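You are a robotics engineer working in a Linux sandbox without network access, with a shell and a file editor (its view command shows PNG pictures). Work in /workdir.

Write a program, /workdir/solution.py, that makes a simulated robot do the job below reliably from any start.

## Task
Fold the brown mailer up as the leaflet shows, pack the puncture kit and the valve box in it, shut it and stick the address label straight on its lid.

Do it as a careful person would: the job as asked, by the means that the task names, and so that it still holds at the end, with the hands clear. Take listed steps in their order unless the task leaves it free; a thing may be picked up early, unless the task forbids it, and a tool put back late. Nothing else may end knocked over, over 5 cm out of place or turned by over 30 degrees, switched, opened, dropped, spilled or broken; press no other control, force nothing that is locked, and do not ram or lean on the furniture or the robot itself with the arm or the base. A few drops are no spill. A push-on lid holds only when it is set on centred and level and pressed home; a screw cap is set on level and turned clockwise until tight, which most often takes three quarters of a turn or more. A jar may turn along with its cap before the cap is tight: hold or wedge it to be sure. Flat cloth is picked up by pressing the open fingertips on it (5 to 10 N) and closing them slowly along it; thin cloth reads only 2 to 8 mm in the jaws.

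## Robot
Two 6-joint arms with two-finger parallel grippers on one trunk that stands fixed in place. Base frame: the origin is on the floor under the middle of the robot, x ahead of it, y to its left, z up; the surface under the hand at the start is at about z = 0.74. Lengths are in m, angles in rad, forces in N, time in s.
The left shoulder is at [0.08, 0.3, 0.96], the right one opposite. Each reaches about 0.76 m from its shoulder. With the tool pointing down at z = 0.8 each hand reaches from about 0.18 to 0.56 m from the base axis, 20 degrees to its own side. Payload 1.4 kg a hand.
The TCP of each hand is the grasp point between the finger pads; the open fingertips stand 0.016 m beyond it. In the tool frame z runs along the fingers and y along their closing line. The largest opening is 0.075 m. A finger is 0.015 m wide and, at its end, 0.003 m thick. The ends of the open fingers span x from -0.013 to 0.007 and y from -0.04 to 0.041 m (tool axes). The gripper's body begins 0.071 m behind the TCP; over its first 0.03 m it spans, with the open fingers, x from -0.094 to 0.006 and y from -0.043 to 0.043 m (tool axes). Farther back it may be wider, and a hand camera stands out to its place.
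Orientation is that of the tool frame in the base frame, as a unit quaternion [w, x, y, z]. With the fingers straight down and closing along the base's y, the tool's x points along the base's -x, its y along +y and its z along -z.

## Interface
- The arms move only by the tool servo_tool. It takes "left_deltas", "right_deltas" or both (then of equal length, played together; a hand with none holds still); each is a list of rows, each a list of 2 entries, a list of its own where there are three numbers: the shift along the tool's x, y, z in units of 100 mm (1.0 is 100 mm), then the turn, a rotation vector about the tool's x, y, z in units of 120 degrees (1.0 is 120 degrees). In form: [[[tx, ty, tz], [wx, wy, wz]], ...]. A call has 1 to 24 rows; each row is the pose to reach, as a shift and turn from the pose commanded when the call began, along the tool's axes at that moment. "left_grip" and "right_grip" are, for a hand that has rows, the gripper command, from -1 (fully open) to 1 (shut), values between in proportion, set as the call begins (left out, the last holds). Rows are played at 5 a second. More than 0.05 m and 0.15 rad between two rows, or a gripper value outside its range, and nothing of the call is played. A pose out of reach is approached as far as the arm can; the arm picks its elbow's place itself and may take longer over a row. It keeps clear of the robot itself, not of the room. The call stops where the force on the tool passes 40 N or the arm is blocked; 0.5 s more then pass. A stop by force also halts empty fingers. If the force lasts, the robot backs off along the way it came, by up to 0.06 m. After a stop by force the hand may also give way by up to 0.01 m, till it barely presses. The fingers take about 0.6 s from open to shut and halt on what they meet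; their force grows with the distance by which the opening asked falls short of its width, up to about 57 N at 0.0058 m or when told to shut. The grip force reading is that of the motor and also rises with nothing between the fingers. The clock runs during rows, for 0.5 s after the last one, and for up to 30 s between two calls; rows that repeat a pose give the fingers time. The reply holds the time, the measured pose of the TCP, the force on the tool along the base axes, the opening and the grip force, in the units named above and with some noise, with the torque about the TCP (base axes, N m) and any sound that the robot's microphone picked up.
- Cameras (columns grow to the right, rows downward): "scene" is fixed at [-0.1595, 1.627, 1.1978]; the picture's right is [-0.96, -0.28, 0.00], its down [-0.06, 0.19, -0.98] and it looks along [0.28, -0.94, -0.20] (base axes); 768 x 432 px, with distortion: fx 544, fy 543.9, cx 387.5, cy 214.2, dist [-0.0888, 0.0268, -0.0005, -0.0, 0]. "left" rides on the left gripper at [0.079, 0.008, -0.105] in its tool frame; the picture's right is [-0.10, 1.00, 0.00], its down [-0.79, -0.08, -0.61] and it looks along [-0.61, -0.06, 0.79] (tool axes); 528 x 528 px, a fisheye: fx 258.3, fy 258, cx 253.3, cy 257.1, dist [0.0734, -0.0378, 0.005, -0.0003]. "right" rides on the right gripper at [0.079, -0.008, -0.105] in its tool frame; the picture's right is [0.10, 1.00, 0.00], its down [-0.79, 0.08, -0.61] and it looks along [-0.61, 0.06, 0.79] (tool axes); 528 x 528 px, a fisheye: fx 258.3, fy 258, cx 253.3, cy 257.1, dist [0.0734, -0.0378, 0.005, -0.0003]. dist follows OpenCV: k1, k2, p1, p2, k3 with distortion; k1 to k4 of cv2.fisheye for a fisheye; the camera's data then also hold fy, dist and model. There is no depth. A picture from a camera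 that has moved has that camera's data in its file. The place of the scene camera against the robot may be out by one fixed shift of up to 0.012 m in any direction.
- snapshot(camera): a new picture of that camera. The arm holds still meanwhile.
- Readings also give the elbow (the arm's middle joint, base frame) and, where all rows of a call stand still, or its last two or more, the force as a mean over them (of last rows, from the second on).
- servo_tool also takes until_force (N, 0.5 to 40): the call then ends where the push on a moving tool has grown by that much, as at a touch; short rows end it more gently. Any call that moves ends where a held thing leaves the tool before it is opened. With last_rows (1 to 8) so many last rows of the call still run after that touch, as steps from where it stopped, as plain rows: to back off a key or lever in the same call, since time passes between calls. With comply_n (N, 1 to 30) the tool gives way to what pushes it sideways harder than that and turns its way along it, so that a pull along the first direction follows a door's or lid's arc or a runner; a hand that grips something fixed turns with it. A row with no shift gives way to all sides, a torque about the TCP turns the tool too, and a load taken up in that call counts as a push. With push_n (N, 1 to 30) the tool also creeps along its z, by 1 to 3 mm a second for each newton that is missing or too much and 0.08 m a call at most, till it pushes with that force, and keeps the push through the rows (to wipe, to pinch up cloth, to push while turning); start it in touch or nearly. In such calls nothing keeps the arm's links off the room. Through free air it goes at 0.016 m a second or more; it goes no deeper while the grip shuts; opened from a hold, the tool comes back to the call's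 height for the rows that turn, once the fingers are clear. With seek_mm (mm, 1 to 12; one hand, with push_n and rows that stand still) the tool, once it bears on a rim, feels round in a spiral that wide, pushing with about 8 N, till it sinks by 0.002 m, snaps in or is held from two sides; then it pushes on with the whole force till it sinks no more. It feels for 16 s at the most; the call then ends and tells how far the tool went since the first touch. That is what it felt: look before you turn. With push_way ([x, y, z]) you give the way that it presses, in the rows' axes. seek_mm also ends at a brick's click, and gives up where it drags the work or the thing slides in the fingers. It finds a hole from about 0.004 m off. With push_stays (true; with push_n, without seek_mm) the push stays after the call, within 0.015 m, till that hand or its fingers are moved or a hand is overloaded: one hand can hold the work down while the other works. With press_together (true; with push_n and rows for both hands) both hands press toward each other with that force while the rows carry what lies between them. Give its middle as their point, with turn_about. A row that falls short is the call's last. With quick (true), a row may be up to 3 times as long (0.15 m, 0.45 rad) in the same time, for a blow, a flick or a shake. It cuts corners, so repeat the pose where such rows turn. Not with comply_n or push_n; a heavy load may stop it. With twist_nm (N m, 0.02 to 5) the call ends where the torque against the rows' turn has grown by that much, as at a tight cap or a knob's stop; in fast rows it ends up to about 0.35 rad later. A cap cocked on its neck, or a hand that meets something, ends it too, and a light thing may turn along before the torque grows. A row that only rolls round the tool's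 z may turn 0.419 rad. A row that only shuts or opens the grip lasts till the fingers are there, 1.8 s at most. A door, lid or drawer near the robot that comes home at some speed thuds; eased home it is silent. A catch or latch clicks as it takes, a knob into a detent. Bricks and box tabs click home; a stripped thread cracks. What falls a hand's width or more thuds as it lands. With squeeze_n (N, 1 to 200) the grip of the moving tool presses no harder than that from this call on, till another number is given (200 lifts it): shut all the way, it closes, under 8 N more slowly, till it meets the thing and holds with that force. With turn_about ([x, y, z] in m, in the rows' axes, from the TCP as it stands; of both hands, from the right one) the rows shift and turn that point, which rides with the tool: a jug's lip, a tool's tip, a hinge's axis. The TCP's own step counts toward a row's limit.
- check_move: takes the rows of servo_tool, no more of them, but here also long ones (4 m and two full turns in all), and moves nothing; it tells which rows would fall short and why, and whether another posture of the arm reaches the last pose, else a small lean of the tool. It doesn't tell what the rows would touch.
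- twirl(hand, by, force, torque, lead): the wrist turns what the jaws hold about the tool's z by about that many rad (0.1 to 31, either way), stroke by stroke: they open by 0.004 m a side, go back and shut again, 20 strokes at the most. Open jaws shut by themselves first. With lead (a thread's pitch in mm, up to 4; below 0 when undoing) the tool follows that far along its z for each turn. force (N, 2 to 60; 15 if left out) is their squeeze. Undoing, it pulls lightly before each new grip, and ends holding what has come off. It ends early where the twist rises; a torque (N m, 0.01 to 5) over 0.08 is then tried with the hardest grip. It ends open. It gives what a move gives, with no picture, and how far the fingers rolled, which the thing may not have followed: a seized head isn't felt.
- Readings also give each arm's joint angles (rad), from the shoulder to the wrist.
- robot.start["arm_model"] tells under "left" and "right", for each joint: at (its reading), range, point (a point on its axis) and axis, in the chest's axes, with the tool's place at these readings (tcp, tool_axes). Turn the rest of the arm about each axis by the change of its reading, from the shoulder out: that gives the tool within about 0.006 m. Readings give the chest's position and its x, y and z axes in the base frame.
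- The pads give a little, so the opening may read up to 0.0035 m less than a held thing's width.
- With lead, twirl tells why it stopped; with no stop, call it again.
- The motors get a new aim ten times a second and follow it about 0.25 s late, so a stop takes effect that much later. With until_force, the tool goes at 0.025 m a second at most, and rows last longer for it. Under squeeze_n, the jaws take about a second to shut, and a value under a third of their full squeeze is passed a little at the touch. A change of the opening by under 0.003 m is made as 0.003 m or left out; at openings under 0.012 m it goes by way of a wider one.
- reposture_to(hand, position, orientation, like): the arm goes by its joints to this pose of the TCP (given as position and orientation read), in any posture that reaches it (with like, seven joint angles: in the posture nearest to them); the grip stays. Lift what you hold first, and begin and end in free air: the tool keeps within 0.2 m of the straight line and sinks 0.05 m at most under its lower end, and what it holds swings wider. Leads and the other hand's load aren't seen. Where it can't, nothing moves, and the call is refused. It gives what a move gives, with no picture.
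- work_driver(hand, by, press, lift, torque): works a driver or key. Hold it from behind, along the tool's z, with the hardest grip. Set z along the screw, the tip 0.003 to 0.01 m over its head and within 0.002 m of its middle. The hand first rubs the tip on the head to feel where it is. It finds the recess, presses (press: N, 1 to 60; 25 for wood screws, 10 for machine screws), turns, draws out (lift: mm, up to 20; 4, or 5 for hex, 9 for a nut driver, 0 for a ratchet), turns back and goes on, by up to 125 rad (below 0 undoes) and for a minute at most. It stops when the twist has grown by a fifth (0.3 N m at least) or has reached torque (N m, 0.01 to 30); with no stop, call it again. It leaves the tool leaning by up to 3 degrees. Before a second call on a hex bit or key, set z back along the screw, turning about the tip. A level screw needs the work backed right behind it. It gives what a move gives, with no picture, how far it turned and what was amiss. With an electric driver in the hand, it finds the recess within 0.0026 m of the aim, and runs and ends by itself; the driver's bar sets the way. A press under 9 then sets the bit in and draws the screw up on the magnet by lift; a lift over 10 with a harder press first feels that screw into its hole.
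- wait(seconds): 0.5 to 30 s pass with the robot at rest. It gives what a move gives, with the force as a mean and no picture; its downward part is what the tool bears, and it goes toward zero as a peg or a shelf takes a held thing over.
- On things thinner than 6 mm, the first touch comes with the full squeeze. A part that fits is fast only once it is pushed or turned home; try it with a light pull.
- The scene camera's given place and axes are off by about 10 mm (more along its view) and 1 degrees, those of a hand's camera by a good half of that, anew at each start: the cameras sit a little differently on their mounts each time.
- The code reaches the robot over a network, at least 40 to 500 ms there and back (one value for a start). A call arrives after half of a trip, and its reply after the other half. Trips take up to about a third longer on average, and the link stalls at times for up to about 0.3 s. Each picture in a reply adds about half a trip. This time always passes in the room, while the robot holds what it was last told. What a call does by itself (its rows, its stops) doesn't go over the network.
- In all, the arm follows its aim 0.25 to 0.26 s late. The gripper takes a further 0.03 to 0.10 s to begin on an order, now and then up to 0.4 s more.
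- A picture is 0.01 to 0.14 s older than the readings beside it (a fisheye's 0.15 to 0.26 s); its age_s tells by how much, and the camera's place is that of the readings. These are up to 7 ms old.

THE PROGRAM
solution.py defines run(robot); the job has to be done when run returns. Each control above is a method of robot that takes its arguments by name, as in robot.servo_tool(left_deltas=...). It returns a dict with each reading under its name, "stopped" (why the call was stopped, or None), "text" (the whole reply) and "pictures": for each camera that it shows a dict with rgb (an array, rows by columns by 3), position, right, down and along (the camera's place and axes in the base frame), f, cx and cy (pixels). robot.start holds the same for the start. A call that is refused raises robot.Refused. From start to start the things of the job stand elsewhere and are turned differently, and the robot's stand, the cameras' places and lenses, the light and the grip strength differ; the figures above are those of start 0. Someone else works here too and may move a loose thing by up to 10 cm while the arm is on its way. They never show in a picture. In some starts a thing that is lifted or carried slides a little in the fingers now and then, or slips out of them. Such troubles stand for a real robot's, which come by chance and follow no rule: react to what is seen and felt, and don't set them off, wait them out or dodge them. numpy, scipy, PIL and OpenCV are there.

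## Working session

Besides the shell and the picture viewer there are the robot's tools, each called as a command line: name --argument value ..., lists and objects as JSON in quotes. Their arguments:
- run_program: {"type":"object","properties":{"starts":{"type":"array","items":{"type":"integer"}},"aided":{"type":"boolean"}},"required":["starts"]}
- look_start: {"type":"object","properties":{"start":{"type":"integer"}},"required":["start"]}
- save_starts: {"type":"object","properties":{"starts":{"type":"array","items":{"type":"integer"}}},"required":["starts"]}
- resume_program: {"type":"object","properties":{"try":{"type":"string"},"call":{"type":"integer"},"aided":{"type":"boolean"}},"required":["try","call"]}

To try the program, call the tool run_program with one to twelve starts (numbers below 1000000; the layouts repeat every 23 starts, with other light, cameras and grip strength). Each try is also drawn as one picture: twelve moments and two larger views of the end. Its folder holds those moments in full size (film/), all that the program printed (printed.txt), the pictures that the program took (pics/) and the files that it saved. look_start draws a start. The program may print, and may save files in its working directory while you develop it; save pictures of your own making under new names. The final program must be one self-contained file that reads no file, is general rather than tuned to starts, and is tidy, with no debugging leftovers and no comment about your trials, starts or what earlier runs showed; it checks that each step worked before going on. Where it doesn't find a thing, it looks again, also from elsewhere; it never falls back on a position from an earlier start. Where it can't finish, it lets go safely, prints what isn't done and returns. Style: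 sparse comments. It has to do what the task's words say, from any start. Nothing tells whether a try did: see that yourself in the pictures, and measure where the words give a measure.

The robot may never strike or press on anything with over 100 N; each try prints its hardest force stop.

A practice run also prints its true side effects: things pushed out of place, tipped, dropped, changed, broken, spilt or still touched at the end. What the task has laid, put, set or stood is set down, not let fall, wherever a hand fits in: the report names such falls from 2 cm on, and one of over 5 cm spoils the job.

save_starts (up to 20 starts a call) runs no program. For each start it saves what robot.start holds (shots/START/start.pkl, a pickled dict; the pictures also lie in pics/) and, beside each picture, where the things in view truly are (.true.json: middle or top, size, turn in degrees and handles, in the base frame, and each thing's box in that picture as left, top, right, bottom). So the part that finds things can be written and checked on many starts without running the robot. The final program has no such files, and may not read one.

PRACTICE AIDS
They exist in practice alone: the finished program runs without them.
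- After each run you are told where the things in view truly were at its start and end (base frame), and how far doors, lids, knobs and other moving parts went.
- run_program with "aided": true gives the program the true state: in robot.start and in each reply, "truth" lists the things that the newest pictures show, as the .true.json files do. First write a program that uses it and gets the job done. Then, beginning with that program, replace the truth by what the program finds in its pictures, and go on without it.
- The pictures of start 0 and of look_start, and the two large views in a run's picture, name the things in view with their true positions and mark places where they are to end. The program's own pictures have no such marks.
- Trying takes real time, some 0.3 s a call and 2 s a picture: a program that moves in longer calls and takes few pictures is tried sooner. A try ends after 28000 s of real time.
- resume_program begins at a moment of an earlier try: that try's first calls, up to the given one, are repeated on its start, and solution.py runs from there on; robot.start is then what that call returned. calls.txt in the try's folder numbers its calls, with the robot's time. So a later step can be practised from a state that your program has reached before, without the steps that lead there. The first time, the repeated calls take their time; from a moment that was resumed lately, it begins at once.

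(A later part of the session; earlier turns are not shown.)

```bash
cd /workdir/dev && wc -l *.py && cat p7_job.py
```

```text
    24 dry.py
    32 e15.py
    38 e16.py
    17 e17.py
    28 e18.py
    16 e19.py
    30 e20.py
    22 fitarm.py
    53 fitcol.py
    45 geo.py
    23 lay.py
    22 meas.py
    48 off.py
    53 p0_dev.py
   394 p1_arm.py
   509 p2_eyes.py
   233 p3_room.py
   228 p4_plan.py
   804 p5_steps.py
   123 p6_survey.py
   368 p7_job.py
    15 pics.py
    18 show.py
    66 vis0.py
    27 vt.py
    36 vw.py
    58 x_common.py
  3330 total


# ---------------------------------------------------------------- the job

# Hand poses (x, y, z, heading, pitch) from which the table is seen, as for the left hand.
TOURS = (((0.27, 0.34, 0.97, 0, 0), (0.33, 0.33, 1.03, 0, 15), (0.42, 0.2, 1.04, -20, 35), (0.36, 0.05, 1.0, -35, 20)),
         ((0.28, 0.46, 0.94, 30, 0), (0.43, 0.42, 0.96, 10, 15), (0.45, 0.12, 0.96, -30, 25), (0.3, 0.14, 0.95, -40, 0)))


class Hands:
    """Moves and looks in the mailer's frame."""

    def __init__(self, robot):
        self.body = Body(robot)
        self.eyes = Eyes(self.body)
        self.room = Room(self.body, self.eyes)

    @property
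    def state(self):
        return self.eyes.x[:STATE].copy()

    def look(self, arm, reaches=(12, 8, 5, 3, 3)):
        """Refine the belief by a picture, which is to show the mailer where it is believed."""
        view, before = self.room.set_off(self.eyes.view(arm)), self.state
        share = self.eyes.fit([view], reaches)
        report(self, share, [view])  # DEV
        if share < MATCH:
            belief = self.eyes.x.copy(), self.eyes.P.copy()
            self.eyes.search([view], before)
            share = self.eyes.fit([view], reaches[-3:])
            report(self, share, [view])  # DEV
            if share < MATCH + 0.15 or view.expected.sum() < 40:
                self.eyes.adopt(*belief)
            elif travel(before[:3], self.state[:3]) > 0.02:
                raise Moved("mailer")
        return view

    def follow(self, arm, keys, speed, grip=None, other=None, **options):
        """Take a hand through the keys; the other hand may be given one for meanwhile."""
        turn, tracks = rz(self.state[2]), {arm: keys, self.room.other(arm): [other] * len(keys)} if other else {arm: keys}
        paths = {hand: [(*placed(key, self.state), key.push @ turn.T) for key in track] for hand, track in tracks.items()}
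        self.body.play(paths, speed, {arm: 1 - 2 * keys[0].gap / WIDE if grip is None else grip}, **options)

    def bear(self, arm, keys, speed=0.05, most=20):
        """Follow the keys against a resistance, pushing harder or softer than they say as it turns out to need."""
        extra = 0
        for key in keys:
            force = np.clip(norm(key.push[0]) + extra, 0.01, most)
            self.follow(arm, [key._replace(push=key.push * force / norm(key.push[0]))], speed)
            extra = force + np.clip(0.8 * arm.shortfall(unit(arm.push[0])), -3, 3) - norm(key.push[0])
            log("    bear %.1f" % force)  # DEV

    def squeeze(self, arm, force, gap=0):
        self.body.play({arm: [(*arm.aim, arm.push)]}, grips={arm: 1 - 2 * gap * MM / WIDE}, rest=8, squeeze_n=force)

    def unclasp(self, arm, gap):
        arm.cargo = None
        self.body.play({arm: [(*arm.aim, arm.push)]}, grips={arm: 1 - 2 * gap * MM / WIDE}, rest=3, squeeze_n=200)

    def dwell(self, seconds):
        self.body.take(self.body.robot.wait(seconds=seconds))

    def approach(self, arm, key):
        """Bring the hand to a key in free air, and set it right by a look from there."""
        self.room.go(arm, *placed(key, self.state), key.gap)
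        self.body.settle(arm)
        view = self.look(arm)
        self.follow(arm, [key], 0.03)
        self.body.settle(arm)
        return view

    def park(self, arm):
        if norm(arm.aim[0] - self.room.home(arm)[0]) > 0.02:
            self.room.go(arm, *self.room.home(arm))
        if arm.adrift:
            self.body.resync(arm)

    def leave(self, arm, by=20 * MM * UP):
        tip, R = arm.aim
        self.body.play({arm: [(tip, R), (tip + by, R)]}, 0.05)
        self.eyes.moved(2 * MM, 1)

    def tour(self, looks):
        views = []
        for arm in self.body.arms:
            self.park(self.room.other(arm))
            for x, y, z, heading, pitch in looks:
                pose = vec(x, y * arm.side, z), tool(heading * arm.side, pitch)
                if self.room.clearance(arm, inverse(arm.side, *pose), WIDE) > 0.03:
                    self.room.go(arm, *pose, WIDE, 0.2)
                    views.append(self.eyes.view(arm))
        return views

    def seek(self, name, find, views=()):
        """Find a thing in the views, or else in new ones."""
        found = find(views) if views else None
        for looks in TOURS[bool(views):]:
            if found is None:
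                found = find(self.tour(looks))
        if found is None:
            raise GiveUp(f"the {name} is nowhere to be seen")
        return found

    def lookout(self, arm, known):
        """The hand's pose from which a picture would add most to what is known, and what would then be known."""
        shape, view = self.eyes.shape, copy(self.eyes.lens[arm])
        middles = np.array([contour.mean(0) for contour in shape.contours])
        doubt = np.diag(self.eyes.P)[2:STATE - 1] + 1e-4
        target = (middles.mean(0) + doubt @ middles / doubt.sum()) / 2
        R = np.vstack([TILTS] * 3)
        tips = target - np.repeat((0.24, 0.3, 0.36), len(TILTS))[:, None] * R[..., 2] - R @ arm.mount[0]
        q = inverse(arm.side, tips, R)
        some = np.flatnonzero(leeway(q) > 0.1)
        options = [(-np.inf, self.room.home(arm), known)]
        for k in self.room.chance.permutation(some[self.room.clearance(arm, q[some], arm.gap) > 0.05])[:60]:
            view.p, view.R = tips[k] + R[k] @ arm.mount[0], R[k] @ arm.mount[1]
            then = known + self.eyes.telling(self.room.set_off(view, hide=False))
            worth = np.linalg.slogdet(np.eye(STATE) + self.eyes.P[:STATE, :STATE] @ then)[1]
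            options.append((worth - 0.4 * np.abs(q[k] - arm.q).max(), (tips[k], R[k]), then))
        return max(options, key=lambda option: option[0])[1:]

    def inspect(self, before):
        """Look the mailer over with both hands' cameras, from more places if need be; before is its state at the last time."""
        views, known = [], 0
        for attempt in range(3):
            for arm in sorted(self.body.arms, key=lambda arm: -norm(arm.aim[0] - self.room.home(arm)[0])):
                pose, known = self.lookout(arm, known)
                self.room.go(arm, *pose, speed=0.18)
                views.append(self.room.set_off(self.eyes.view(arm)))
            share = self.eyes.recognise(views, before, wide=attempt > 0)
            sync(self, before, share)  # DEV
            if share > 0.7 - 0.07 * attempt and sum(view.expected.sum() for view in views) > 50:
                self.eyes.former = None
                return views
        raise GiveUp("the mailer doesn't look as it should")


class Job(Hands):
    def __init__(self, robot):
        super().__init__(robot)
        self.label, self.packed = None, {}
        self.tries, self.done, self.angles = Counter(), set(), {}
        self.goal, self.shifts = None, 0

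    def find_mailer(self, views):
        for pose in blank_poses(views):
            self.eyes.moved(0.02, 5, pose)
            share = self.eyes.fit(views, (30, 22, 16, 10, 6, 4, 3))
            report(self, share)  # DEV
            if share > MATCH:
                return pose

    def survey(self):
        views = self.tour(TOURS[0])
        self.seek("mailer", self.find_mailer, views)
        self.room.table, leaflet = find_table(views, self.eyes.shape)
        if leaflet:
            self.room.blocks["leaflet"] = leaflet
        self.locate("label", views)
        for name in BOXES:
            self.locate(name, views)

    def locate(self, name, views=()):
        if name == "label":
            self.label = label = self.seek(name, partial(find_label, table=self.room.table), views)
            self.room.blocks["feeder"] = Block(*label.centre[:2] + 0.016 * rz(label.yaw)[:2, 1], label.yaw, (0.125, 0.148, 0.08))
        else:
            self.room.blocks[name] = self.seek(name, partial(find_box, name=name, table=self.room.table), views)

    def calibrate(self):
        """Look at the flat blank from close by, with the hands turned this way and that."""
        for arm in self.body.arms[::-1]:
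            self.park(self.room.other(arm))
            side, middle = vec(1, arm.side, 1), self.eyes.shape.at("base", 0, 40)
            for offset, turn in (((0.05, 0.08, 0.1), (-70, 15, 0)), ((0, 0.05, 0.09), (20, 20, -20)), ((0, 0.02, 0.05), (-40, 20, 0))):
                R = tool(*turn * vec(arm.side, 1, arm.side))
                tips = np.linspace(middle + side * offset, side * (0.4, 0.2, TABLE + offset[2]), 20)
                q = inverse(arm.side, tips, np.array([R] * 20))
                fine = (leeway(q) > 0.1) & (self.room.clearance(arm, q, 0.0) > 0.02)
                if fine.any():
                    self.room.go(arm, tips[fine.argmax()], R, 0.0)
                    self.look(arm, (20, 14, 8, 5, 3, 3))

    def put_aside(self, name, floor, way):
        """Set a box down where it is farthest out of the way, and easy to take up later."""
        block, others = self.room.blocks[name], self.room.without(name).blocks.values()
        spots = []
        for x, y in product(np.arange(0.28, 0.58, 0.025), np.arange(0.3, 0.54, 0.025)):
            spot = Block(x, y, np.arctan2(y - 0.3, x), 2 * block.half)
            outline = spot.outline()
            ease = min(floor.distance(way, outline).min() - 0.02, self.room.on_table(outline).min() - 0.01,
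                       *[other.distance(outline).min() - 0.02 for other in others])
            cost = 0.03 * max(0.48 - y, 0) + 0.06 * max(abs(x - 0.42) - 0.06, 0) + 0.5 * max(0.015 - ease, 0)
            if ease > 0:
                spots.append(Move.spot(self.state, *spot.pose, cost))
        spots.sort(key=lambda spot: spot[2])
        plan = Move(self.state, name, block, spots[:16], Move.LIFT, (-15, 0, 15, 30)).best(self.room, self.state) if spots else None
        log("PLAN aside", name, len(spots), plan and (plan.score * 1e3, plan.way and plan.way[1:]))  # DEV
        if not plan or plan.score < 0:
            return False
        plan.step.perform(self, *plan[2:])
        return True

    def shift(self, way):
        """Take the mailer as far along the way as one grip allows."""
        kind = Carry if self.eyes.angle("front") > 60 > self.eyes.angle("lid") else Slide
        options = []
        for share in (1, 0.7, 0.5, 0.35, 0.2):
            options.append(kind(self.room, self.state, way[:max(int(share * len(way)), 2)]))
            if options[-1].score > 0.014:
                break
        best = max(options, key=lambda option: option.score + 0.01 * travel(way[0], option.poses[-1]))
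        log("PLAN", kind.__name__, "%.1f" % (best.score * 1e3), way[0] * (1e3, 1e3, deg(1)), best.poses[-1] * (1e3, 1e3, deg(1)), len(best.poses), len(way))  # DEV
        if best.score > 0:
            best.do(self)
        return best.score > 0

    def make_room(self, steps):
        """Shift the mailer, or a box that is in its way, if that gives the steps room that they lack."""
        self.shifts += 1
        if self.shifts > 8 or lack_of_room(steps, self.room, self.state, 4 * MM) <= (0 if self.goal is None else 3 * MM):
            return False
        floor = Floor(self.room.without(*BOXES), self.state)
        self.goal = floor.place_for(steps) if self.goal is None else self.goal
        way = floor.way_to(self.goal) if travel(floor.start, self.goal) > 0.008 else floor.start[None]
        room = {name: floor.distance(way, self.room.blocks[name].outline()).min() for name in BOXES if name not in self.packed}
        nearest = min(room, key=room.get, default=None)
        if nearest and (room[nearest] < 0.02 and len(way) > 1 or room[nearest] < 0.07 and
                        lack_of_room(steps, self.room, way[-1]) > max(lack_of_room(steps, floor.room, way[-1]), 0) + 3 * MM):
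            return self.put_aside(nearest, floor, way)
        return len(way) > 1 and self.shift(way)

    def perform(self, step):
        plan, self.goal, self.shifts = step.best(self.room, self.state), None, 0
        step = plan.step
        self.tries[type(step), step.name] += 1
        log("PLAN", type(step).__name__, step.name, "%.1f" % (plan.score * 1e3), plan.arm and plan.arm.name, describe(plan))  # DEV
        if self.tries[type(step), step.name] > 5 or plan.score < -5 * MM:
            raise GiveUp(f"the step '{type(step).__name__.lower()} {step.name}' doesn't come off")
        clicks = self.body.clicks
        try:
            step.perform(self, *plan[2:])
        except Snag:
            for name in step.after:
                self.eyes.loosen(name, 30)
            raise
        finally:
            if self.body.clicks > clicks and isinstance(step, (Roll, Seat)):
                self.eyes.fix("front", "back", *[name + step.name[-2:] for name in ("outer", "top", "inner", "front_ear", "back_ear")])
        self.done.add((type(step), step.name))
        self.angles[type(step), step.name] = step.angle

    def overbend(self, kind, name, angle, rest, most):
        """How far to bend a crease so that it springs back to rest: further, if the last time left it a little short."""
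        short = rest - self.eyes.angle(name)
        return min(self.angles.get((kind, name), angle) + ((kind, name) in self.done and 0 < short < 25) * min(short / 0.6, 12), most)

    def rolled(self, end):
        outer, top, inner = (self.eyes.angle(name + end) for name in ("outer", "top", "inner"))
        return outer > 78 and outer + top + inner > 250

    def fold_walls(self):
        state, angle, bend = self.state, self.eyes.angle, self.overbend
        if angle("back") < 24 or angle("front") < 7:
            prised = bent(state, front=max(10, angle("front")))
            tilted = bent(prised, back=max(35, angle("back")))
            return ([Prise(state, bend(Prise, "front", 28, 11, 45))] * int(angle("front") < 7)
                    + [Tilt(prised, bend(Tilt, "back", 82, 34, 90))] * int(angle("back") < 24)
                    + [Front(tilted, 140), Back(bent(tilted, front=82), 160)])
        if angle("front") < 70 and max(angle("front_ear_l"), angle("front_ear_r")) < 30:
            return [Front(state, bend(Front, "front", 140, 80, 155))]
        if angle("back") < 89 - 3 * self.tries[Back, "back"] and max(angle("back_ear_l"), angle("back_ear_r")) < 30:
            return [Back(state, bend(Back, "back", 160, 92, 168))]
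        for name in ("front_ear_l", "front_ear_r", "back_ear_l", "back_ear_r"):
            if angle(name) < 75:
                return [Ear(state, name, bend(Ear, name, 150, 88, 160))]

    def roll_sides(self):
        state = self.state
        for end, other in (("_r", "_l"), ("_l", "_r")):
            if not self.rolled(end):
                stood = self.tries[Pinch, "back_ear_l"] + self.tries[Pinch, "back_ear_r"]
                if self.eyes.angle("back") < 84 - 2 * stood and not self.rolled(other):
                    return [Either(*[Pinch([state], "back_ear" + e, [(s * 110, 82), (s * 118, 82)], wall="back") for s, e in ((1, "_r"), (-1, "_l"))])]
                return [Roll(state, end)]
            if (Seat, "top" + end) not in self.done:
                return [Seat(state, end)]
            if "top" + end not in self.eyes.fixed and self.tries[Roll, "inner" + end] < 4:
                return [Roll(state, end)]

    def pack_boxes(self):
        for name in BOXES:
            if name not in self.packed:
                x = [place - np.sign(place) * 58 for place in self.packed.values()] + [29]
                return [Pack(self.state, name, self.room.blocks[name], np.clip(x[0], -36, 36))]

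    def shut_lid(self):
        state, angle = self.state, self.eyes.angle
        if angle("lid") < 30:
            for name in ("wing_r", "wing_l"):
                if angle(name) < 91 - 2 * self.tries[Wing, name]:
                    return [Wing(state, name, self.overbend(Wing, name, 158, 95, 164))]
            if angle("tuck") < 35:
                return [Crease(state, 92)]
        if angle("lid") < 72:
            return [Shut(state), Label(bent(state, lid=90, tuck=90), self.label)]
        if (Dab, "lid") not in self.done or angle("lid") < 84 - 3 * self.tries[Dab, "lid"]:
            return [Dab(state, "lid", [(0, -45)], 10, 70)]

    def stick_label(self):
        if (Label, "label") not in self.done:
            return [Label(self.state, self.label)]
        if (Dab, "label") not in self.done:
            return [Dab(self.state, "label", [(Label.ACROSS, y) for y in (48, 29, 10, -10, -29, -48)], 8, 44)]

    def next_steps(self):
        """The leaflet's next step by how the mailer lies now, followed by others that are to have room in the same place."""
        if self.eyes.angle("rock") > 8:
            return [Flatten(self.state)]
        sides_up = self.rolled("_r") or self.rolled("_l")
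        return (not sides_up and self.fold_walls()) or self.roll_sides() or self.pack_boxes() or self.shut_lid() or self.stick_label()

    def take_stock(self, before):
        """See how the mailer and the boxes lie."""
        for name in NAMES[1:]:
            hidden = name in ("tuck", "wing_r", "wing_l") and self.eyes.angle("lid") > 80
            self.eyes.loosen(name, 0.5 if hidden else 6 if self.eyes.angle(name) > 5 else 2)
        views = self.inspect(before)
        for name in BOXES:
            if name not in self.packed:
                seen = find_box(views, name, self.room.table)
                if name not in self.room.blocks or seen and norm(seen.centre - self.room.blocks[name].centre) > 0.02:
                    self.locate(name, views)
                x, y, _ = rz(-self.state[2]) @ (self.room.blocks[name].centre - self.eyes.shape.t[0]) / MM
                if self.rolled("_r") and self.rolled("_l") and abs(x) < 55 and abs(y) < 40:
                    self.packed[name] = x
                    del self.room.blocks[name]

    def let_go(self):
        """Open the hands where they are, and draw them back."""
        for arm in sorted(self.body.arms, key=lambda arm: not arm.adrift):
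            if norm(arm.aim[0] - self.room.home(arm)[0]) > 0.02:
                self.unclasp(arm, arm.gap / MM + 14 if arm.grip > 0.9 and arm.gap > MM or arm.cargo is not None else arm.gap / MM)
                if self.room.clearance(arm, inverse(arm.side, *arm.aim), arm.gap) < 0.01:
                    self.leave(arm, -0.035 * arm.aim[1][:, 2])
        for arm in self.body.arms:
            self.park(arm)

    def advance(self):
        """Take one step on; False when none is left."""
        before = self.state
        try:
            steps = self.next_steps()
            if not steps:
                return False
            if not self.make_room(steps):
                self.perform(steps[0])
            self.room.whim = 0
        except Snag as snag:
            self.room.whim += 4 * MM * (not isinstance(snag, Moved))
            print("trying again:", type(snag).__name__.lower(), snag)
            log("SNAG", type(snag).__name__, snag)  # DEV
            self.let_go()
            if isinstance(snag, Missing):
                self.room.blocks.pop(str(snag), None)
                self.locate(str(snag))
        self.take_stock(before)
        return True
```

```bash
cd /workdir/dev && cat e19.py x_common.py build.sh p0_dev.py && cat p1_arm.py
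```

```text
def main():
    if not RESUME: J.survey(); J.calibrate(); mark("cal"); J.n = 0
    if not hasattr(E, "fixed"):
        E.fixed = set()
        for end in getattr(J, "clicked", ()): E.fix("front", "back", *[name + end for name in ("outer", "top", "inner", "front_ear", "back_ear")])
    try:
        for _ in range(STOP):
            J.n = getattr(J, "n", 0) + 1
            if J.n > 70 or not J.advance(): break
            mark("m%d" % J.n)
        J.let_go(); print("done", J.n)
    except Exception as e:
        import traceback; log(traceback.format_exc()); print("FAILED", repr(e))


RESUME = None


RESUME = None
def tilt(R): return "b", np.round(-R[:, 2], 2).tolist(), "cam", np.round(R[:, 0], 2).tolist()
def describe(plan):
    def d(w):
        if w is None: return ""
        if isinstance(w, Key): return f"{np.round(w.tip.reshape(-1, 3)[0] * 1e3)} {hpl(w.R.reshape(-1, 3, 3)[0])}"
        if isinstance(w, tuple) and len(w) == 4 and isinstance(w[0], tuple): return str(w[1:])
        if isinstance(w, tuple) and len(w) == 2 and isinstance(w[0], Key): return " ".join("%d/%d/%d" % hpl(R) for R in w[0].R[::2])
        if isinstance(w, np.ndarray): return str(hpl(w))
        if hasattr(w, "__dict__"): return str([v for k, v in vars(w).items() if np.isscalar(v)])
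        return str([d(v) if hasattr(v, "__dict__") else v for v in w])
    return d(plan.way) + " seat " + d(plan.seat)
def hpl(R):
    h, l, p = Rotation.from_matrix(R @ DOWN.T).as_euler("ZXY", degrees=True); return round(h), round(-p), round(l)
def errors(job):
    x = job.eyes.x; t = true_pose() if "brown mailer" in TRUTH else x[:3]
    bad = {k: (round(job.eyes.angle(k)), round(TRUTH[k]["now"])) for k in NAMES[1:] if k in FRESH and abs(job.eyes.angle(k) - TRUTH[k]["now"]) > 2.5}
    return "off", (x[:2] - t[:2]) * 1e3, "%.1f" % deg(wrap(x[2] - t[2])), bad
def report(job, share, views=()):
    log("  fit %.2f" % share, [int(v.expected.sum()) for v in views], *errors(job))
def sync(job, before, share):
    if TRUTH: peek()
    log("  SEEN %.2f" % share, job.state[:3] * (1e3, 1e3, deg(1)), {k: round(job.eyes.angle(k)) for k, i in list(INDEX.items())[1:] if abs(job.eyes.angle(k) - deg(before[2 + i])) > 2}, *errors(job), "clicks", job.body.clicks)
    true = bent(job.state, **{k: TRUTH[k]["now"] for k in NAMES[1:] if k in TRUTH})
    pickle.dump(dict(sync=true, seen=job.state, before=before, truth=dict(TRUTH)), open("s_%04d.pkl" % CALLS[0], "wb"))
def record(eyes, view, picture):
    if not CALLS[0]: return
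    d = {k: v for k, v in vars(view).items() if k not in ("rgb", "arm", "clear", "backdrop")}
    pickle.dump(dict(view=d, side=view.arm.side, mount=view.arm.mount, png=cv2.imencode(".png", np.asarray(picture["rgb"]))[1], clear=np.packbits(view.clear),
                     x=eyes.x, P=eyes.P, truth=dict(TRUTH), fresh=list(FRESH), why=sys._getframe(2).f_code.co_name), open("v_%04d.pkl" % CALLS[0], "wb"))
def peek(camera="scene"):
    B.hear(B.robot.snapshot(camera=camera))
def mark(name):
    J.body.robot = None
    for v in E.lens.values(): v.rgb = None
    import sys, types
    m = sys.modules.setdefault(Job.__module__, types.ModuleType(Job.__module__))
    for k, v in list(globals().items()):
        if isinstance(v, type) and not hasattr(m, k): setattr(m, k, v)
    pickle.dump((CALLS[0], J, dict(TRUTH), dict(LASTT)), open(name + ".pkl", "wb"))
    J.body.robot = SPY
    log("MARK", name, CALLS[0])
def run(robot):
    global B, E, J, SPY
    SPY = Spy(robot)
    if RESUME:
        import base64, io
        class U(pickle.Unpickler):
            def find_class(s, m, n): return globals()[n] if n in globals() and not m.startswith("numpy") else super().find_class(m, n)
        CALLS[0], J, t, l = U(io.BytesIO(base64.b64decode(RESUME))).load()
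        TRUTH.update(t); LASTT.update(l); J.body.robot = SPY
    else:
        J = Job(SPY)
    B, E = J.body, J.eyes
    try: main()
    finally: pickle.dump(REC, open('rec.pkl', 'wb'))
#!/bin/bash
# build.sh main.py [run start mark]
cd /workdir/dev
cat p1_arm.py p0_dev.py p[2-9]_*.py x_common.py $1 > ../solution.py
if [ -n "$2" ]; then f=$(ls ../runs/$(printf %03d $2)_start$3/$4.pkl); echo "RESUME = '$(base64 -w0 $f)'" >> ../solution.py; echo $f; grep -h "MARK $4 " $(dirname $f)/log.txt; fi
echo "STOP = ${STOP:-99}" >> ../solution.py
python3 -c "import ast;ast.parse(open('../solution.py').read())"


# DEV-ONLY helpers
import pickle, time, sys
FRESH = []
np.set_printoptions(precision=1, suppress=True, linewidth=220)
LOG = open("log.txt", "w")
REC = []
TRUTH = {}
CALLS = [0]
def log(*a): print(*a, file=LOG, flush=True)
def trace(body, arms):
    r = body.reply
    sh = E.shape if "E" in globals() else None
    for arm in arms:
        p, R = arm.pose
        RM = rz(E.x[2])
        log(CALLS[0], arm.name[0], RM.T @ (p - [E.x[0], E.x[1], TABLE]) * 1e3, "e", RM.T @ (p - arm.aim[0]) * 1e3, "F", np.round(RM.T @ arm.force), "g %.1f/%.0f" % (arm.gap * 1e3, r[arm.name + "_grasp_force"]), ("w" + str(deg(RM.T @ rotvec(R @ arm.aim[1].T)))) if norm(rotvec(R @ arm.aim[1].T)) > 0.025 else "", angles(r) if arm is arms[-1] else "")
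        REC.append((CALLS[0], arm.name, inverse(arm.side, *arm.command), arm.q.copy(), arm.way.copy(), arm.lead.copy(), arm.push.copy(), arm.force.copy()))
    extra = [l for l in r["text"].split("\n") if not l.startswith(("time_s", "left_", "right_", "chest", "left joints", "stops so far", "right joints", "head pan"))]
    if extra or r["stopped"]: log("   !!", r["stopped"], extra)
TNAME = {"front wall": "front", "back wall": "back", "lid": "lid", "tuck flap": "tuck"}
for s_, e_ in (("right", "_r"), ("left", "_l")):
    for a_, b_ in (("front ear", "front_ear"), ("back ear", "back_ear"), ("outer wall", "outer"), ("wall top", "top"), ("inner wall", "inner"), ("lid wing", "wing")): TNAME[s_ + " " + a_] = b_ + e_
LASTT = {}
def angles(r):
    out = []
    for t in r.get("truth") or []:
        if t["name"][13:] in TNAME:
            k, v = TNAME[t["name"][13:]], round(t["now"])
            fine = k[:3] in ("top", "inn") and LASTT.get("top" + k[-2:], 0) > 60 and v > 60
            if fine: v = t["now"]
            if abs(LASTT.get(k, 0) - v) >= (0.25 if fine else 1): out.append(f"{k}={v}"); LASTT[k] = v
        elif t["name"] in ("brown mailer", "puncture kit", "valve box", "address label"):
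            v = (round(t["centre"][0] * 1e3), round(t["centre"][1] * 1e3), round(t["centre"][2] * 1e3), round(t["yaw"]), t["tilt"])
            if LASTT.get(t["name"]) != v: out.append(f"{t['name'].split()[-1]}={v}"); LASTT[t["name"]] = v
    return " ".join(out)
class Spy:
    def __init__(s, robot):
        s.robot = robot; s.start = robot.start; s.Refused = robot.Refused; s.note(robot.start)
    def note(s, r):
        FRESH.clear()
        for t in r.get("truth") or []:
            k = TNAME.get(t["name"][13:], t["name"]) if t["name"].startswith("brown") else t["name"]; TRUTH[k] = t; FRESH.append(k)
    def __getattr__(s, name):
        def call(**kw):
            r = getattr(s.robot, name)(**kw); CALLS[0] += 1; s.note(r)
            if name == "snapshot":
                log(CALLS[0], "snap", kw["camera"], angles(r))
            return r
        return call
def true_pose():
    t = TRUTH["brown mailer"]; return vec(t["centre"][0], t["centre"][1], rad(t["yaw"]))
"""Fold the mailer, pack it, shut it and label it."""
import re
from collections import Counter, namedtuple
from copy import copy
from functools import cached_property, partial
from heapq import heappop, heappush
from itertools import product

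import cv2
import numpy as np
from scipy.ndimage import map_coordinates
from scipy.optimize import minimize
from scipy.sparse import coo_matrix
from scipy.sparse.csgraph import dijkstra
from scipy.spatial.transform import Rotation

MM = 1e-3
TABLE = 0.74
HANDS = ("left", "right")
UP = np.array([0.0, 0.0, 1.0])
DOWN = np.diag([-1.0, 1.0, -1.0])
SLACK = np.zeros((2, 3))


class Snag(Exception):
    """A move didn't go as planned."""


class Moved(Snag):
    """A thing is no longer where the plan had it."""


class Missing(Snag):
    """A thing has to be looked for."""


class GiveUp(Exception):
    """The job can't be finished."""


def vec(*a):
    return np.array(a, float)


def norm(v):
    return np.linalg.norm(v, axis=-1)


def unit(v):
    return v / np.maximum(norm(v), 1e-12)[..., None]


def about(k, angle):
    """Rotation matrices about axis k, for one angle or an array of them."""
    i, j = (k + 1) % 3, (k + 2) % 3
    R = np.zeros(np.shape(angle) + (3, 3))
    R[..., k, k] = 1
    R[..., i, i] = R[..., j, j] = np.cos(angle)
    R[..., j, i] = np.sin(angle)
    R[..., i, j] = -R[..., j, i]
    return R


rx, ry, rz = (partial(about, k) for k in range(3))


def apply(R, v):
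    return (R @ v[..., None])[..., 0]


def rot(w):
    return cv2.Rodrigues(np.asarray(w, float))[0]


def rotvec(R):
    return Rotation.from_matrix(R).as_rotvec()


rad, deg = np.radians, np.degrees


def polar(angle):
    return vec(np.cos(rad(angle)), np.sin(rad(angle)))


def wrench(force, at=(0, 0, 0)):
    """A force, and its torque about the point from which at is measured."""
    return np.array([force, np.cross(at, force)], float)


def tool(heading=0.0, pitch=0.0, lean=0.0):
    """Fingers down, the gripper's bulge toward heading; pitch swings the fingertips that way, lean to its left."""
    return rz(rad(heading)) @ rx(rad(lean)) @ ry(-rad(pitch)) @ DOWN


# ---------------------------------------------------------------- arms

UPPER, FORE, BEND, WRIST = 0.264, 0.25224, 0.24017, 0.0739
TIP = vec(0, 0, 0.016)
HAND = vec(0.044, 0, 0.1666) + TIP
LOW = vec(-2.58, -1.535, 0.035, -1.535, 0.035, -2.059)
HIGH = vec(3.02, 2.059, 3.054, 1.535, 3.106, 2.059)
STIFFNESS = vec(80, 80, 80, 14, 20, 10)
# The give beyond the motors, which the readings don't show.
FLEX = vec(1.3, 1.3, 2, 13, 15, 10) * 1e-3
FRICTION = vec(4.2, 12, 10, 6.5, 5.5, 6) * 1e-3
# Per arm: joint offsets, sag, backlash, camera shift, camera turn.
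CAL_MEAN = np.r_[np.zeros(6), FLEX, 3e-3, 1e-3, 1e-3, 3e-3, 2e-3, 7e-3, np.zeros(6)]
CAL_SD = np.r_[[0.03] * 6, 1e-5, 1e-3, 2e-3, 8e-3, 0.01, 6e-3, [2e-3] * 5, 3e-3, [3.5e-3] * 3, [7e-3] * 3]


def foot(side):
    return vec(0.06, 0.3 * side, 0.96)


def chain(side, q):
    """A point on each joint's axis, the axes, and the tool's orientation; side is 1 (left) or -1 (right)."""
    Z = rz(-side * q[..., 0])
    shoulder = foot(side) + 0.02 * Z[..., 0]
    elbow = shoulder + UPPER * (Z @ ry(q[..., 1]))[..., 2]
    knuckle = elbow + FORE * (Z @ ry(q[..., 1] + q[..., 2] - BEND))[..., 2]
    A = Z @ ry(q[..., 1] + q[..., 2] + q[..., 3])
    wrist = knuckle + WRIST * A[..., 2]
    R = A @ rx(-side * (q[..., 4] - np.pi / 2)) @ rz(-side * q[..., 5])
    points = np.stack([shoulder - 0.02 * Z[..., 0], shoulder, elbow, knuckle, wrist, wrist], -2)
    return points, np.stack([-side * Z[..., 2], Z[..., 1], Z[..., 1], Z[..., 1], -side * A[..., 0], -side * R[..., 2]], -2), R


def forward(side, q):
    """Fingertip pose for joint angles q."""
    points, _, R = chain(side, q)
    return points[..., 5, :] + R @ HAND, R


def inverse(side, tip, R):
    """Joint angles for a fingertip pose; the elbow is left straight where it is out of reach."""
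    w = tip - R @ HAND - foot(side)
    heading = np.arctan2(w[..., 1], w[..., 0])
    B = rz(-heading) @ R
    c = np.arctan2(B[..., 0, 2], B[..., 2, 2]) % (2 * np.pi)
    C = ry(-c) @ B
    r, z = norm(w[..., :2]) - 0.02 - WRIST * np.sin(c), w[..., 2] - WRIST * np.cos(c)
    e = np.arccos(np.clip((r * r + z * z - UPPER ** 2 - FORE ** 2) / (2 * UPPER * FORE), -1, 1))
    a = np.arctan2(r, z) - np.arctan2(FORE * np.sin(e), UPPER + FORE * np.cos(e))
    return np.stack([-side * heading, a, e + BEND, c - a - e - BEND,
                     np.pi / 2 - side * np.arctan2(-C[..., 1, 2], C[..., 2, 2]),
                     -side * np.arctan2(-C[..., 0, 1], C[..., 0, 0])], -1)


def leeway(q):
    """How far the joints are from their stops and the elbow from straight, in rad."""
    return np.minimum(np.minimum(q - LOW, HIGH - q).min(-1), (q[..., 2] - BEND) / 4 - 0.02)


def joint_axes(side, q):
    return chain(side, q)[:2]


def jacobian(side, q, point):
    points, axes = joint_axes(side, q)
    return np.cross(axes, point - points).T


def joint_loads(side, q, push):
    points, axes, R = chain(side, q)
    lever = (points[..., 5, :] + R @ HAND)[..., None, :] - points
    return (axes * (np.cross(lever, push[..., :1, :]) + push[..., 1:, :])).sum(-1)


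def gravity_torque(side, q):
    points, axes = joint_axes(side, q)
    tip, R = forward(side, q)
    centres = [(points[k] + points[k + 1]) / 2 for k in (1, 2, 3)] + [points[4], tip + R @ vec(-0.044, 0, -0.126)]
    torque = np.zeros(6)
    for k, (mass, centre) in enumerate(zip((1.47, 0.98, 0.47, 0.4, 0.8), centres)):
        torque[:k + 2] += 9.81 * mass * np.cross(axes, centre - points)[:k + 2, 2]
    return torque


class Arm:
    def __init__(self, name, start):
        self.name, self.side = name, 1 if name == "left" else -1
        self.cal = CAL_MEAN.copy()
        self.way = np.zeros(6)
        self.bias = np.zeros(6)
        self.lead = np.zeros(6)
        self.push, self.load = SLACK, np.zeros(6)
        self.grip, self.adrift, self.cargo = -1.0, False, None
        model, picture = start["arm_model"][name], start["pictures"][name]
        R = Rotation.from_matrix(np.array(model["tool_axes"]).T).as_matrix()
        tip = np.array(model["tcp"]) + vec(0, 0, 0.96) + R @ TIP
        self.command = tip, R
        self.q = inverse(self.side, tip, R)
        self.aim = self.command
        view = View(picture)
        self.mount = R.T @ (view.p - tip), R.T @ view.R
        self.read(start)

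    def read(self, reply):
        q = np.array(reply[self.name + "_joint angles"])[[0, 1, 3, 4, 5, 6]]
        tip, R = forward(self.side, q)
        tcp = tip - R @ TIP
        J = jacobian(self.side, q, tcp)
        q = q + J.T @ np.linalg.solve(J @ J.T + 0.02 * np.eye(3), np.array(reply[self.name + "_position"]) - tcp)
        step = q - self.q
        self.way = np.clip(self.way + np.where(np.abs(step) > 0.0015, step / 0.005, 0), -1, 1)
        self.q = q
        self.gap, self.squeeze = reply[self.name + "_finger_gap"], reply[self.name + "_grasp_force"]
        self.force = np.array(reply[self.name + "_force"])  # DEV

    def slack(self, q, way, cal=None):
        """True joint angles less those read."""
        cal = self.cal if cal is None else cal
        return cal[:6] - cal[6:12] * gravity_torque(self.side, q) - cal[12:18] * way

    @property
    def pose(self):
        return forward(self.side, self.q + self.slack(self.q, self.way) - FLEX * self.load)

    @property
    def tip(self):
        return self.pose[0]

    def reaches(self, tip, R, margin=0.1):
        return leeway(inverse(self.side, tip, R)) > margin

    def joints_for(self, tip, R):
        q = inverse(self.side, tip, R)
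        if leeway(q) < -0.019:
            raise Snag(f"the {self.name} hand can't reach {np.round(tip, 3)}")
        return q - self.slack(q, 0)

    def commands(self, poses, pushes):
        """Commanded poses that make the soft, sticky joints follow the given true poses."""
        wanted = [self.joints_for(*self.aim)] + [self.joints_for(*pose) for pose in poses]
        out = []
        for k, (pose, push) in enumerate(zip(poses, pushes), 1):
            self.lead = np.clip(self.lead + (wanted[k] - wanted[k - 1]) / 0.001, -1, 1)
            self.load = joint_loads(self.side, wanted[k], push)
            q = wanted[k] + self.lead * (0.9 * FRICTION + self.cal[12:18]) + self.bias + self.load * (1 / STIFFNESS + FLEX)
            out.append(np.clip(q, LOW + 0.004, HIGH - 0.004))
        self.aim, self.push = poses[-1], pushes[-1]
        return [forward(self.side, q) for q in out]

    def rows(self, commands):
        tip0, R0 = self.command
        tcp0 = tip0 - R0 @ TIP
        return [[list(R0.T @ (tip - R @ TIP - tcp0) / 0.1), list(rotvec(R0.T @ R) / rad(120))] for tip, R in commands]

    def relax(self):
        """Aim at where the hand is."""
        self.push, self.load, self.lead = SLACK, np.zeros(6), np.zeros(6)
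        self.aim = self.pose

    def lose_command(self):
        """After a call that was cut short, the command lies about where the arm is."""
        self.command, self.adrift = forward(self.side, self.q), True

    def shortfall(self, way):
        """The further force along way that would bring the fingertip to its aim."""
        give = ((jacobian(self.side, self.q, self.aim[0]).T @ way) ** 2 / STIFFNESS).sum()
        return (self.aim[0] - self.tip) @ way / give

    def miss(self):
        """Joint angles still to go to the aim."""
        return self.joints_for(*self.aim) + self.cal[12:18] * self.way - self.q


def resample(tracks, speed, rest=1):
    """Equal-length tracks of (tip, R, push) waypoints, cut into rows that ease in and out."""
    spans = np.full(len(tracks[0]) - 1, 1e-3)
    for track in tracks:
        for k, (a, b) in enumerate(zip(track, track[1:])):
            spans[k] = max(spans[k], norm(b[0] - a[0]) / (speed / 5), norm(rotvec(a[1].T @ b[1])) / min(speed + 0.03, 0.11),
                           norm(b[2] - a[2]) @ vec(0.4, 5))
    marks = np.r_[0, np.cumsum(spans)]
    ramp = min(speed / 0.03, marks[-1] ** 0.5)
    count = int(np.ceil(marks[-1] + ramp))
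    pace = np.minimum(1, np.minimum(np.arange(count) + 1, count - np.arange(count)) / (ramp + 1))
    along = np.r_[np.cumsum(pace) / pace.sum() * marks[-1], [marks[-1]] * rest]
    out = []
    for track in tracks:
        rows = []
        for s in along:
            k = min(np.searchsorted(marks, s, side="right") - 1, len(spans) - 1)
            t, a, b = (s - marks[k]) / spans[k], track[k], track[k + 1]
            rows.append((a[0] + t * (b[0] - a[0]), a[1] @ rot(t * rotvec(a[1].T @ b[1])), a[2] + t * (b[2] - a[2])))
        out.append(rows)
    return out


class Body:
    """Both arms, moved in true fingertip poses."""

    def __init__(self, robot):
        self.robot = robot
        self.left, self.right = self.arms = [Arm(name, robot.start) for name in HANDS]
        self.reply, self.clicks = robot.start, 0

    def take(self, reply):
        for arm in self.arms:
            arm.read(reply)
        self.reply = self.hear(reply)

    def hear(self, reply):
        self.clicks += reply.get("text", "").count("click")
        return reply

    def play(self, paths, speed=0.12, grips=None, rest=1, **options):
        """paths: arm -> waypoints (tip, R[, push]); a push is the wrench that the fingertip is to exert."""
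        arms = list(paths)
        tracks = [[(*arm.aim, arm.push)] + [(w[0], w[1], w[2] if len(w) > 2 else SLACK) for w in paths[arm]]
                  for arm in arms]
        commands = {arm: arm.commands([r[:2] for r in rows], [r[2] for r in rows])
                    for arm, rows in zip(arms, resample(tracks, speed, rest))}
        for arm, grip in (grips or {}).items():
            arm.grip = float(np.clip(grip, -1, 1))
        return self.send(commands, **options)

    def send(self, commands, again=3, strict=True, **options):
        count = len(next(iter(commands.values())))
        for part in np.array_split(np.arange(count), -(-count // 24)):
            call = dict(options)
            for arm, poses in commands.items():
                call[arm.name + "_deltas"] = arm.rows([poses[k] for k in part])
                call[arm.name + "_grip"] = arm.grip
                arm.command = poses[part[-1]]
            self.take(self.robot.servo_tool(**call))
            trace(self, list(commands))  # DEV
            stopped = self.reply["stopped"]
            row = re.search(r"row (\d+).*left the tool", stopped or "")
            if row and again and all(arm.cargo is None for arm in self.arms):
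                return self.send(self.rejoin(commands, part[min(int(row[1]), len(part)) - 1]), again - 1, strict, **options)
            if stopped:
                for arm in self.arms:
                    arm.lose_command()
                    arm.relax()
                raise Snag(stopped)
            short = re.findall(r"short by ([\d.]+) m and ([\d.]+) rad", self.reply["text"])
            if strict and any(float(shift) > 0.015 or float(turn) > 0.12 for shift, turn in short):
                self.send(self.bridge({arm: forward(arm.side, arm.q) for arm in commands}), strict=False)
                for arm in commands:
                    arm.relax()
                raise Snag("out of reach")

    def bridge(self, goals):
        """Rows that lead each arm's command to its goal."""
        tracks = resample([[(*arm.command, SLACK), (*goal, SLACK)] for arm, goal in goals.items()], 0.06, 0)
        return {arm: [row[:2] for row in rows] for arm, rows in zip(goals, tracks)}

    def rejoin(self, commands, row):
        """A stop has reset both arms' commands: the rows that lead back to them and go on from the given one."""
        rest = {arm: commands[arm][row:] if arm in commands else [arm.command] for arm in self.arms}
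        for arm in self.arms:
            arm.lose_command()
        back, count = self.bridge({arm: rows[0] for arm, rows in rest.items()}), max(map(len, rest.values()))
        return {arm: back[arm] + (rest[arm] * count)[:count] for arm in self.arms}

    def resync(self, arm):
        """In free air: make the robot's commanded pose the one that is reckoned with here."""
        tip, R = arm.command = forward(arm.side, arm.q)
        self.take(self.robot.reposture_to(hand=arm.name, position=list(tip - R @ TIP), like=self.reply[arm.name + "_joint angles"],
                                          orientation=list(np.roll(Rotation.from_matrix(R).as_quat(), 1))))
        arm.aim, arm.bias, arm.adrift = arm.pose, np.zeros(6), False

    def move(self, arm, tip, R=None, push=(0, 0, 0), grip=None, **options):
        R = arm.aim[1] if R is None else R
        return self.play({arm: [(tip, R, wrench(push))]}, grips=None if grip is None else {arm: grip}, **options)

    def shift(self, arm, by, **options):
        return self.move(arm, arm.aim[0] + by, **options)

    def settle(self, *arms, within=2.5 * MM, tries=2):
        """In free air: nudge each joint on through its friction till the fingertip is at its aim."""
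        for _ in range(tries):
            commands = {}
            for arm in arms:
                if norm(arm.tip - arm.aim[0]) < within:
                    continue
                miss = arm.miss()
                moving = np.abs(miss) > 0.0012
                onward = moving & (np.sign(miss) == np.sign(arm.lead))
                arm.bias = np.clip(arm.bias + np.where(onward, 0.8, 0.4 * moving) * miss, -0.012, 0.012)
                arm.lead = np.where(moving, np.sign(miss), arm.lead)
                commands[arm] = arm.commands([arm.aim], [arm.push]) * 2
            if not commands:
                break
            self.send(commands)

    def rebase(self, arm, cal):
        """A new calibration; the aim is renamed so that the arm stays put."""
        q = arm.joints_for(*arm.aim)
        arm.cal = cal
        arm.aim = forward(arm.side, q + arm.slack(q, 0))
```

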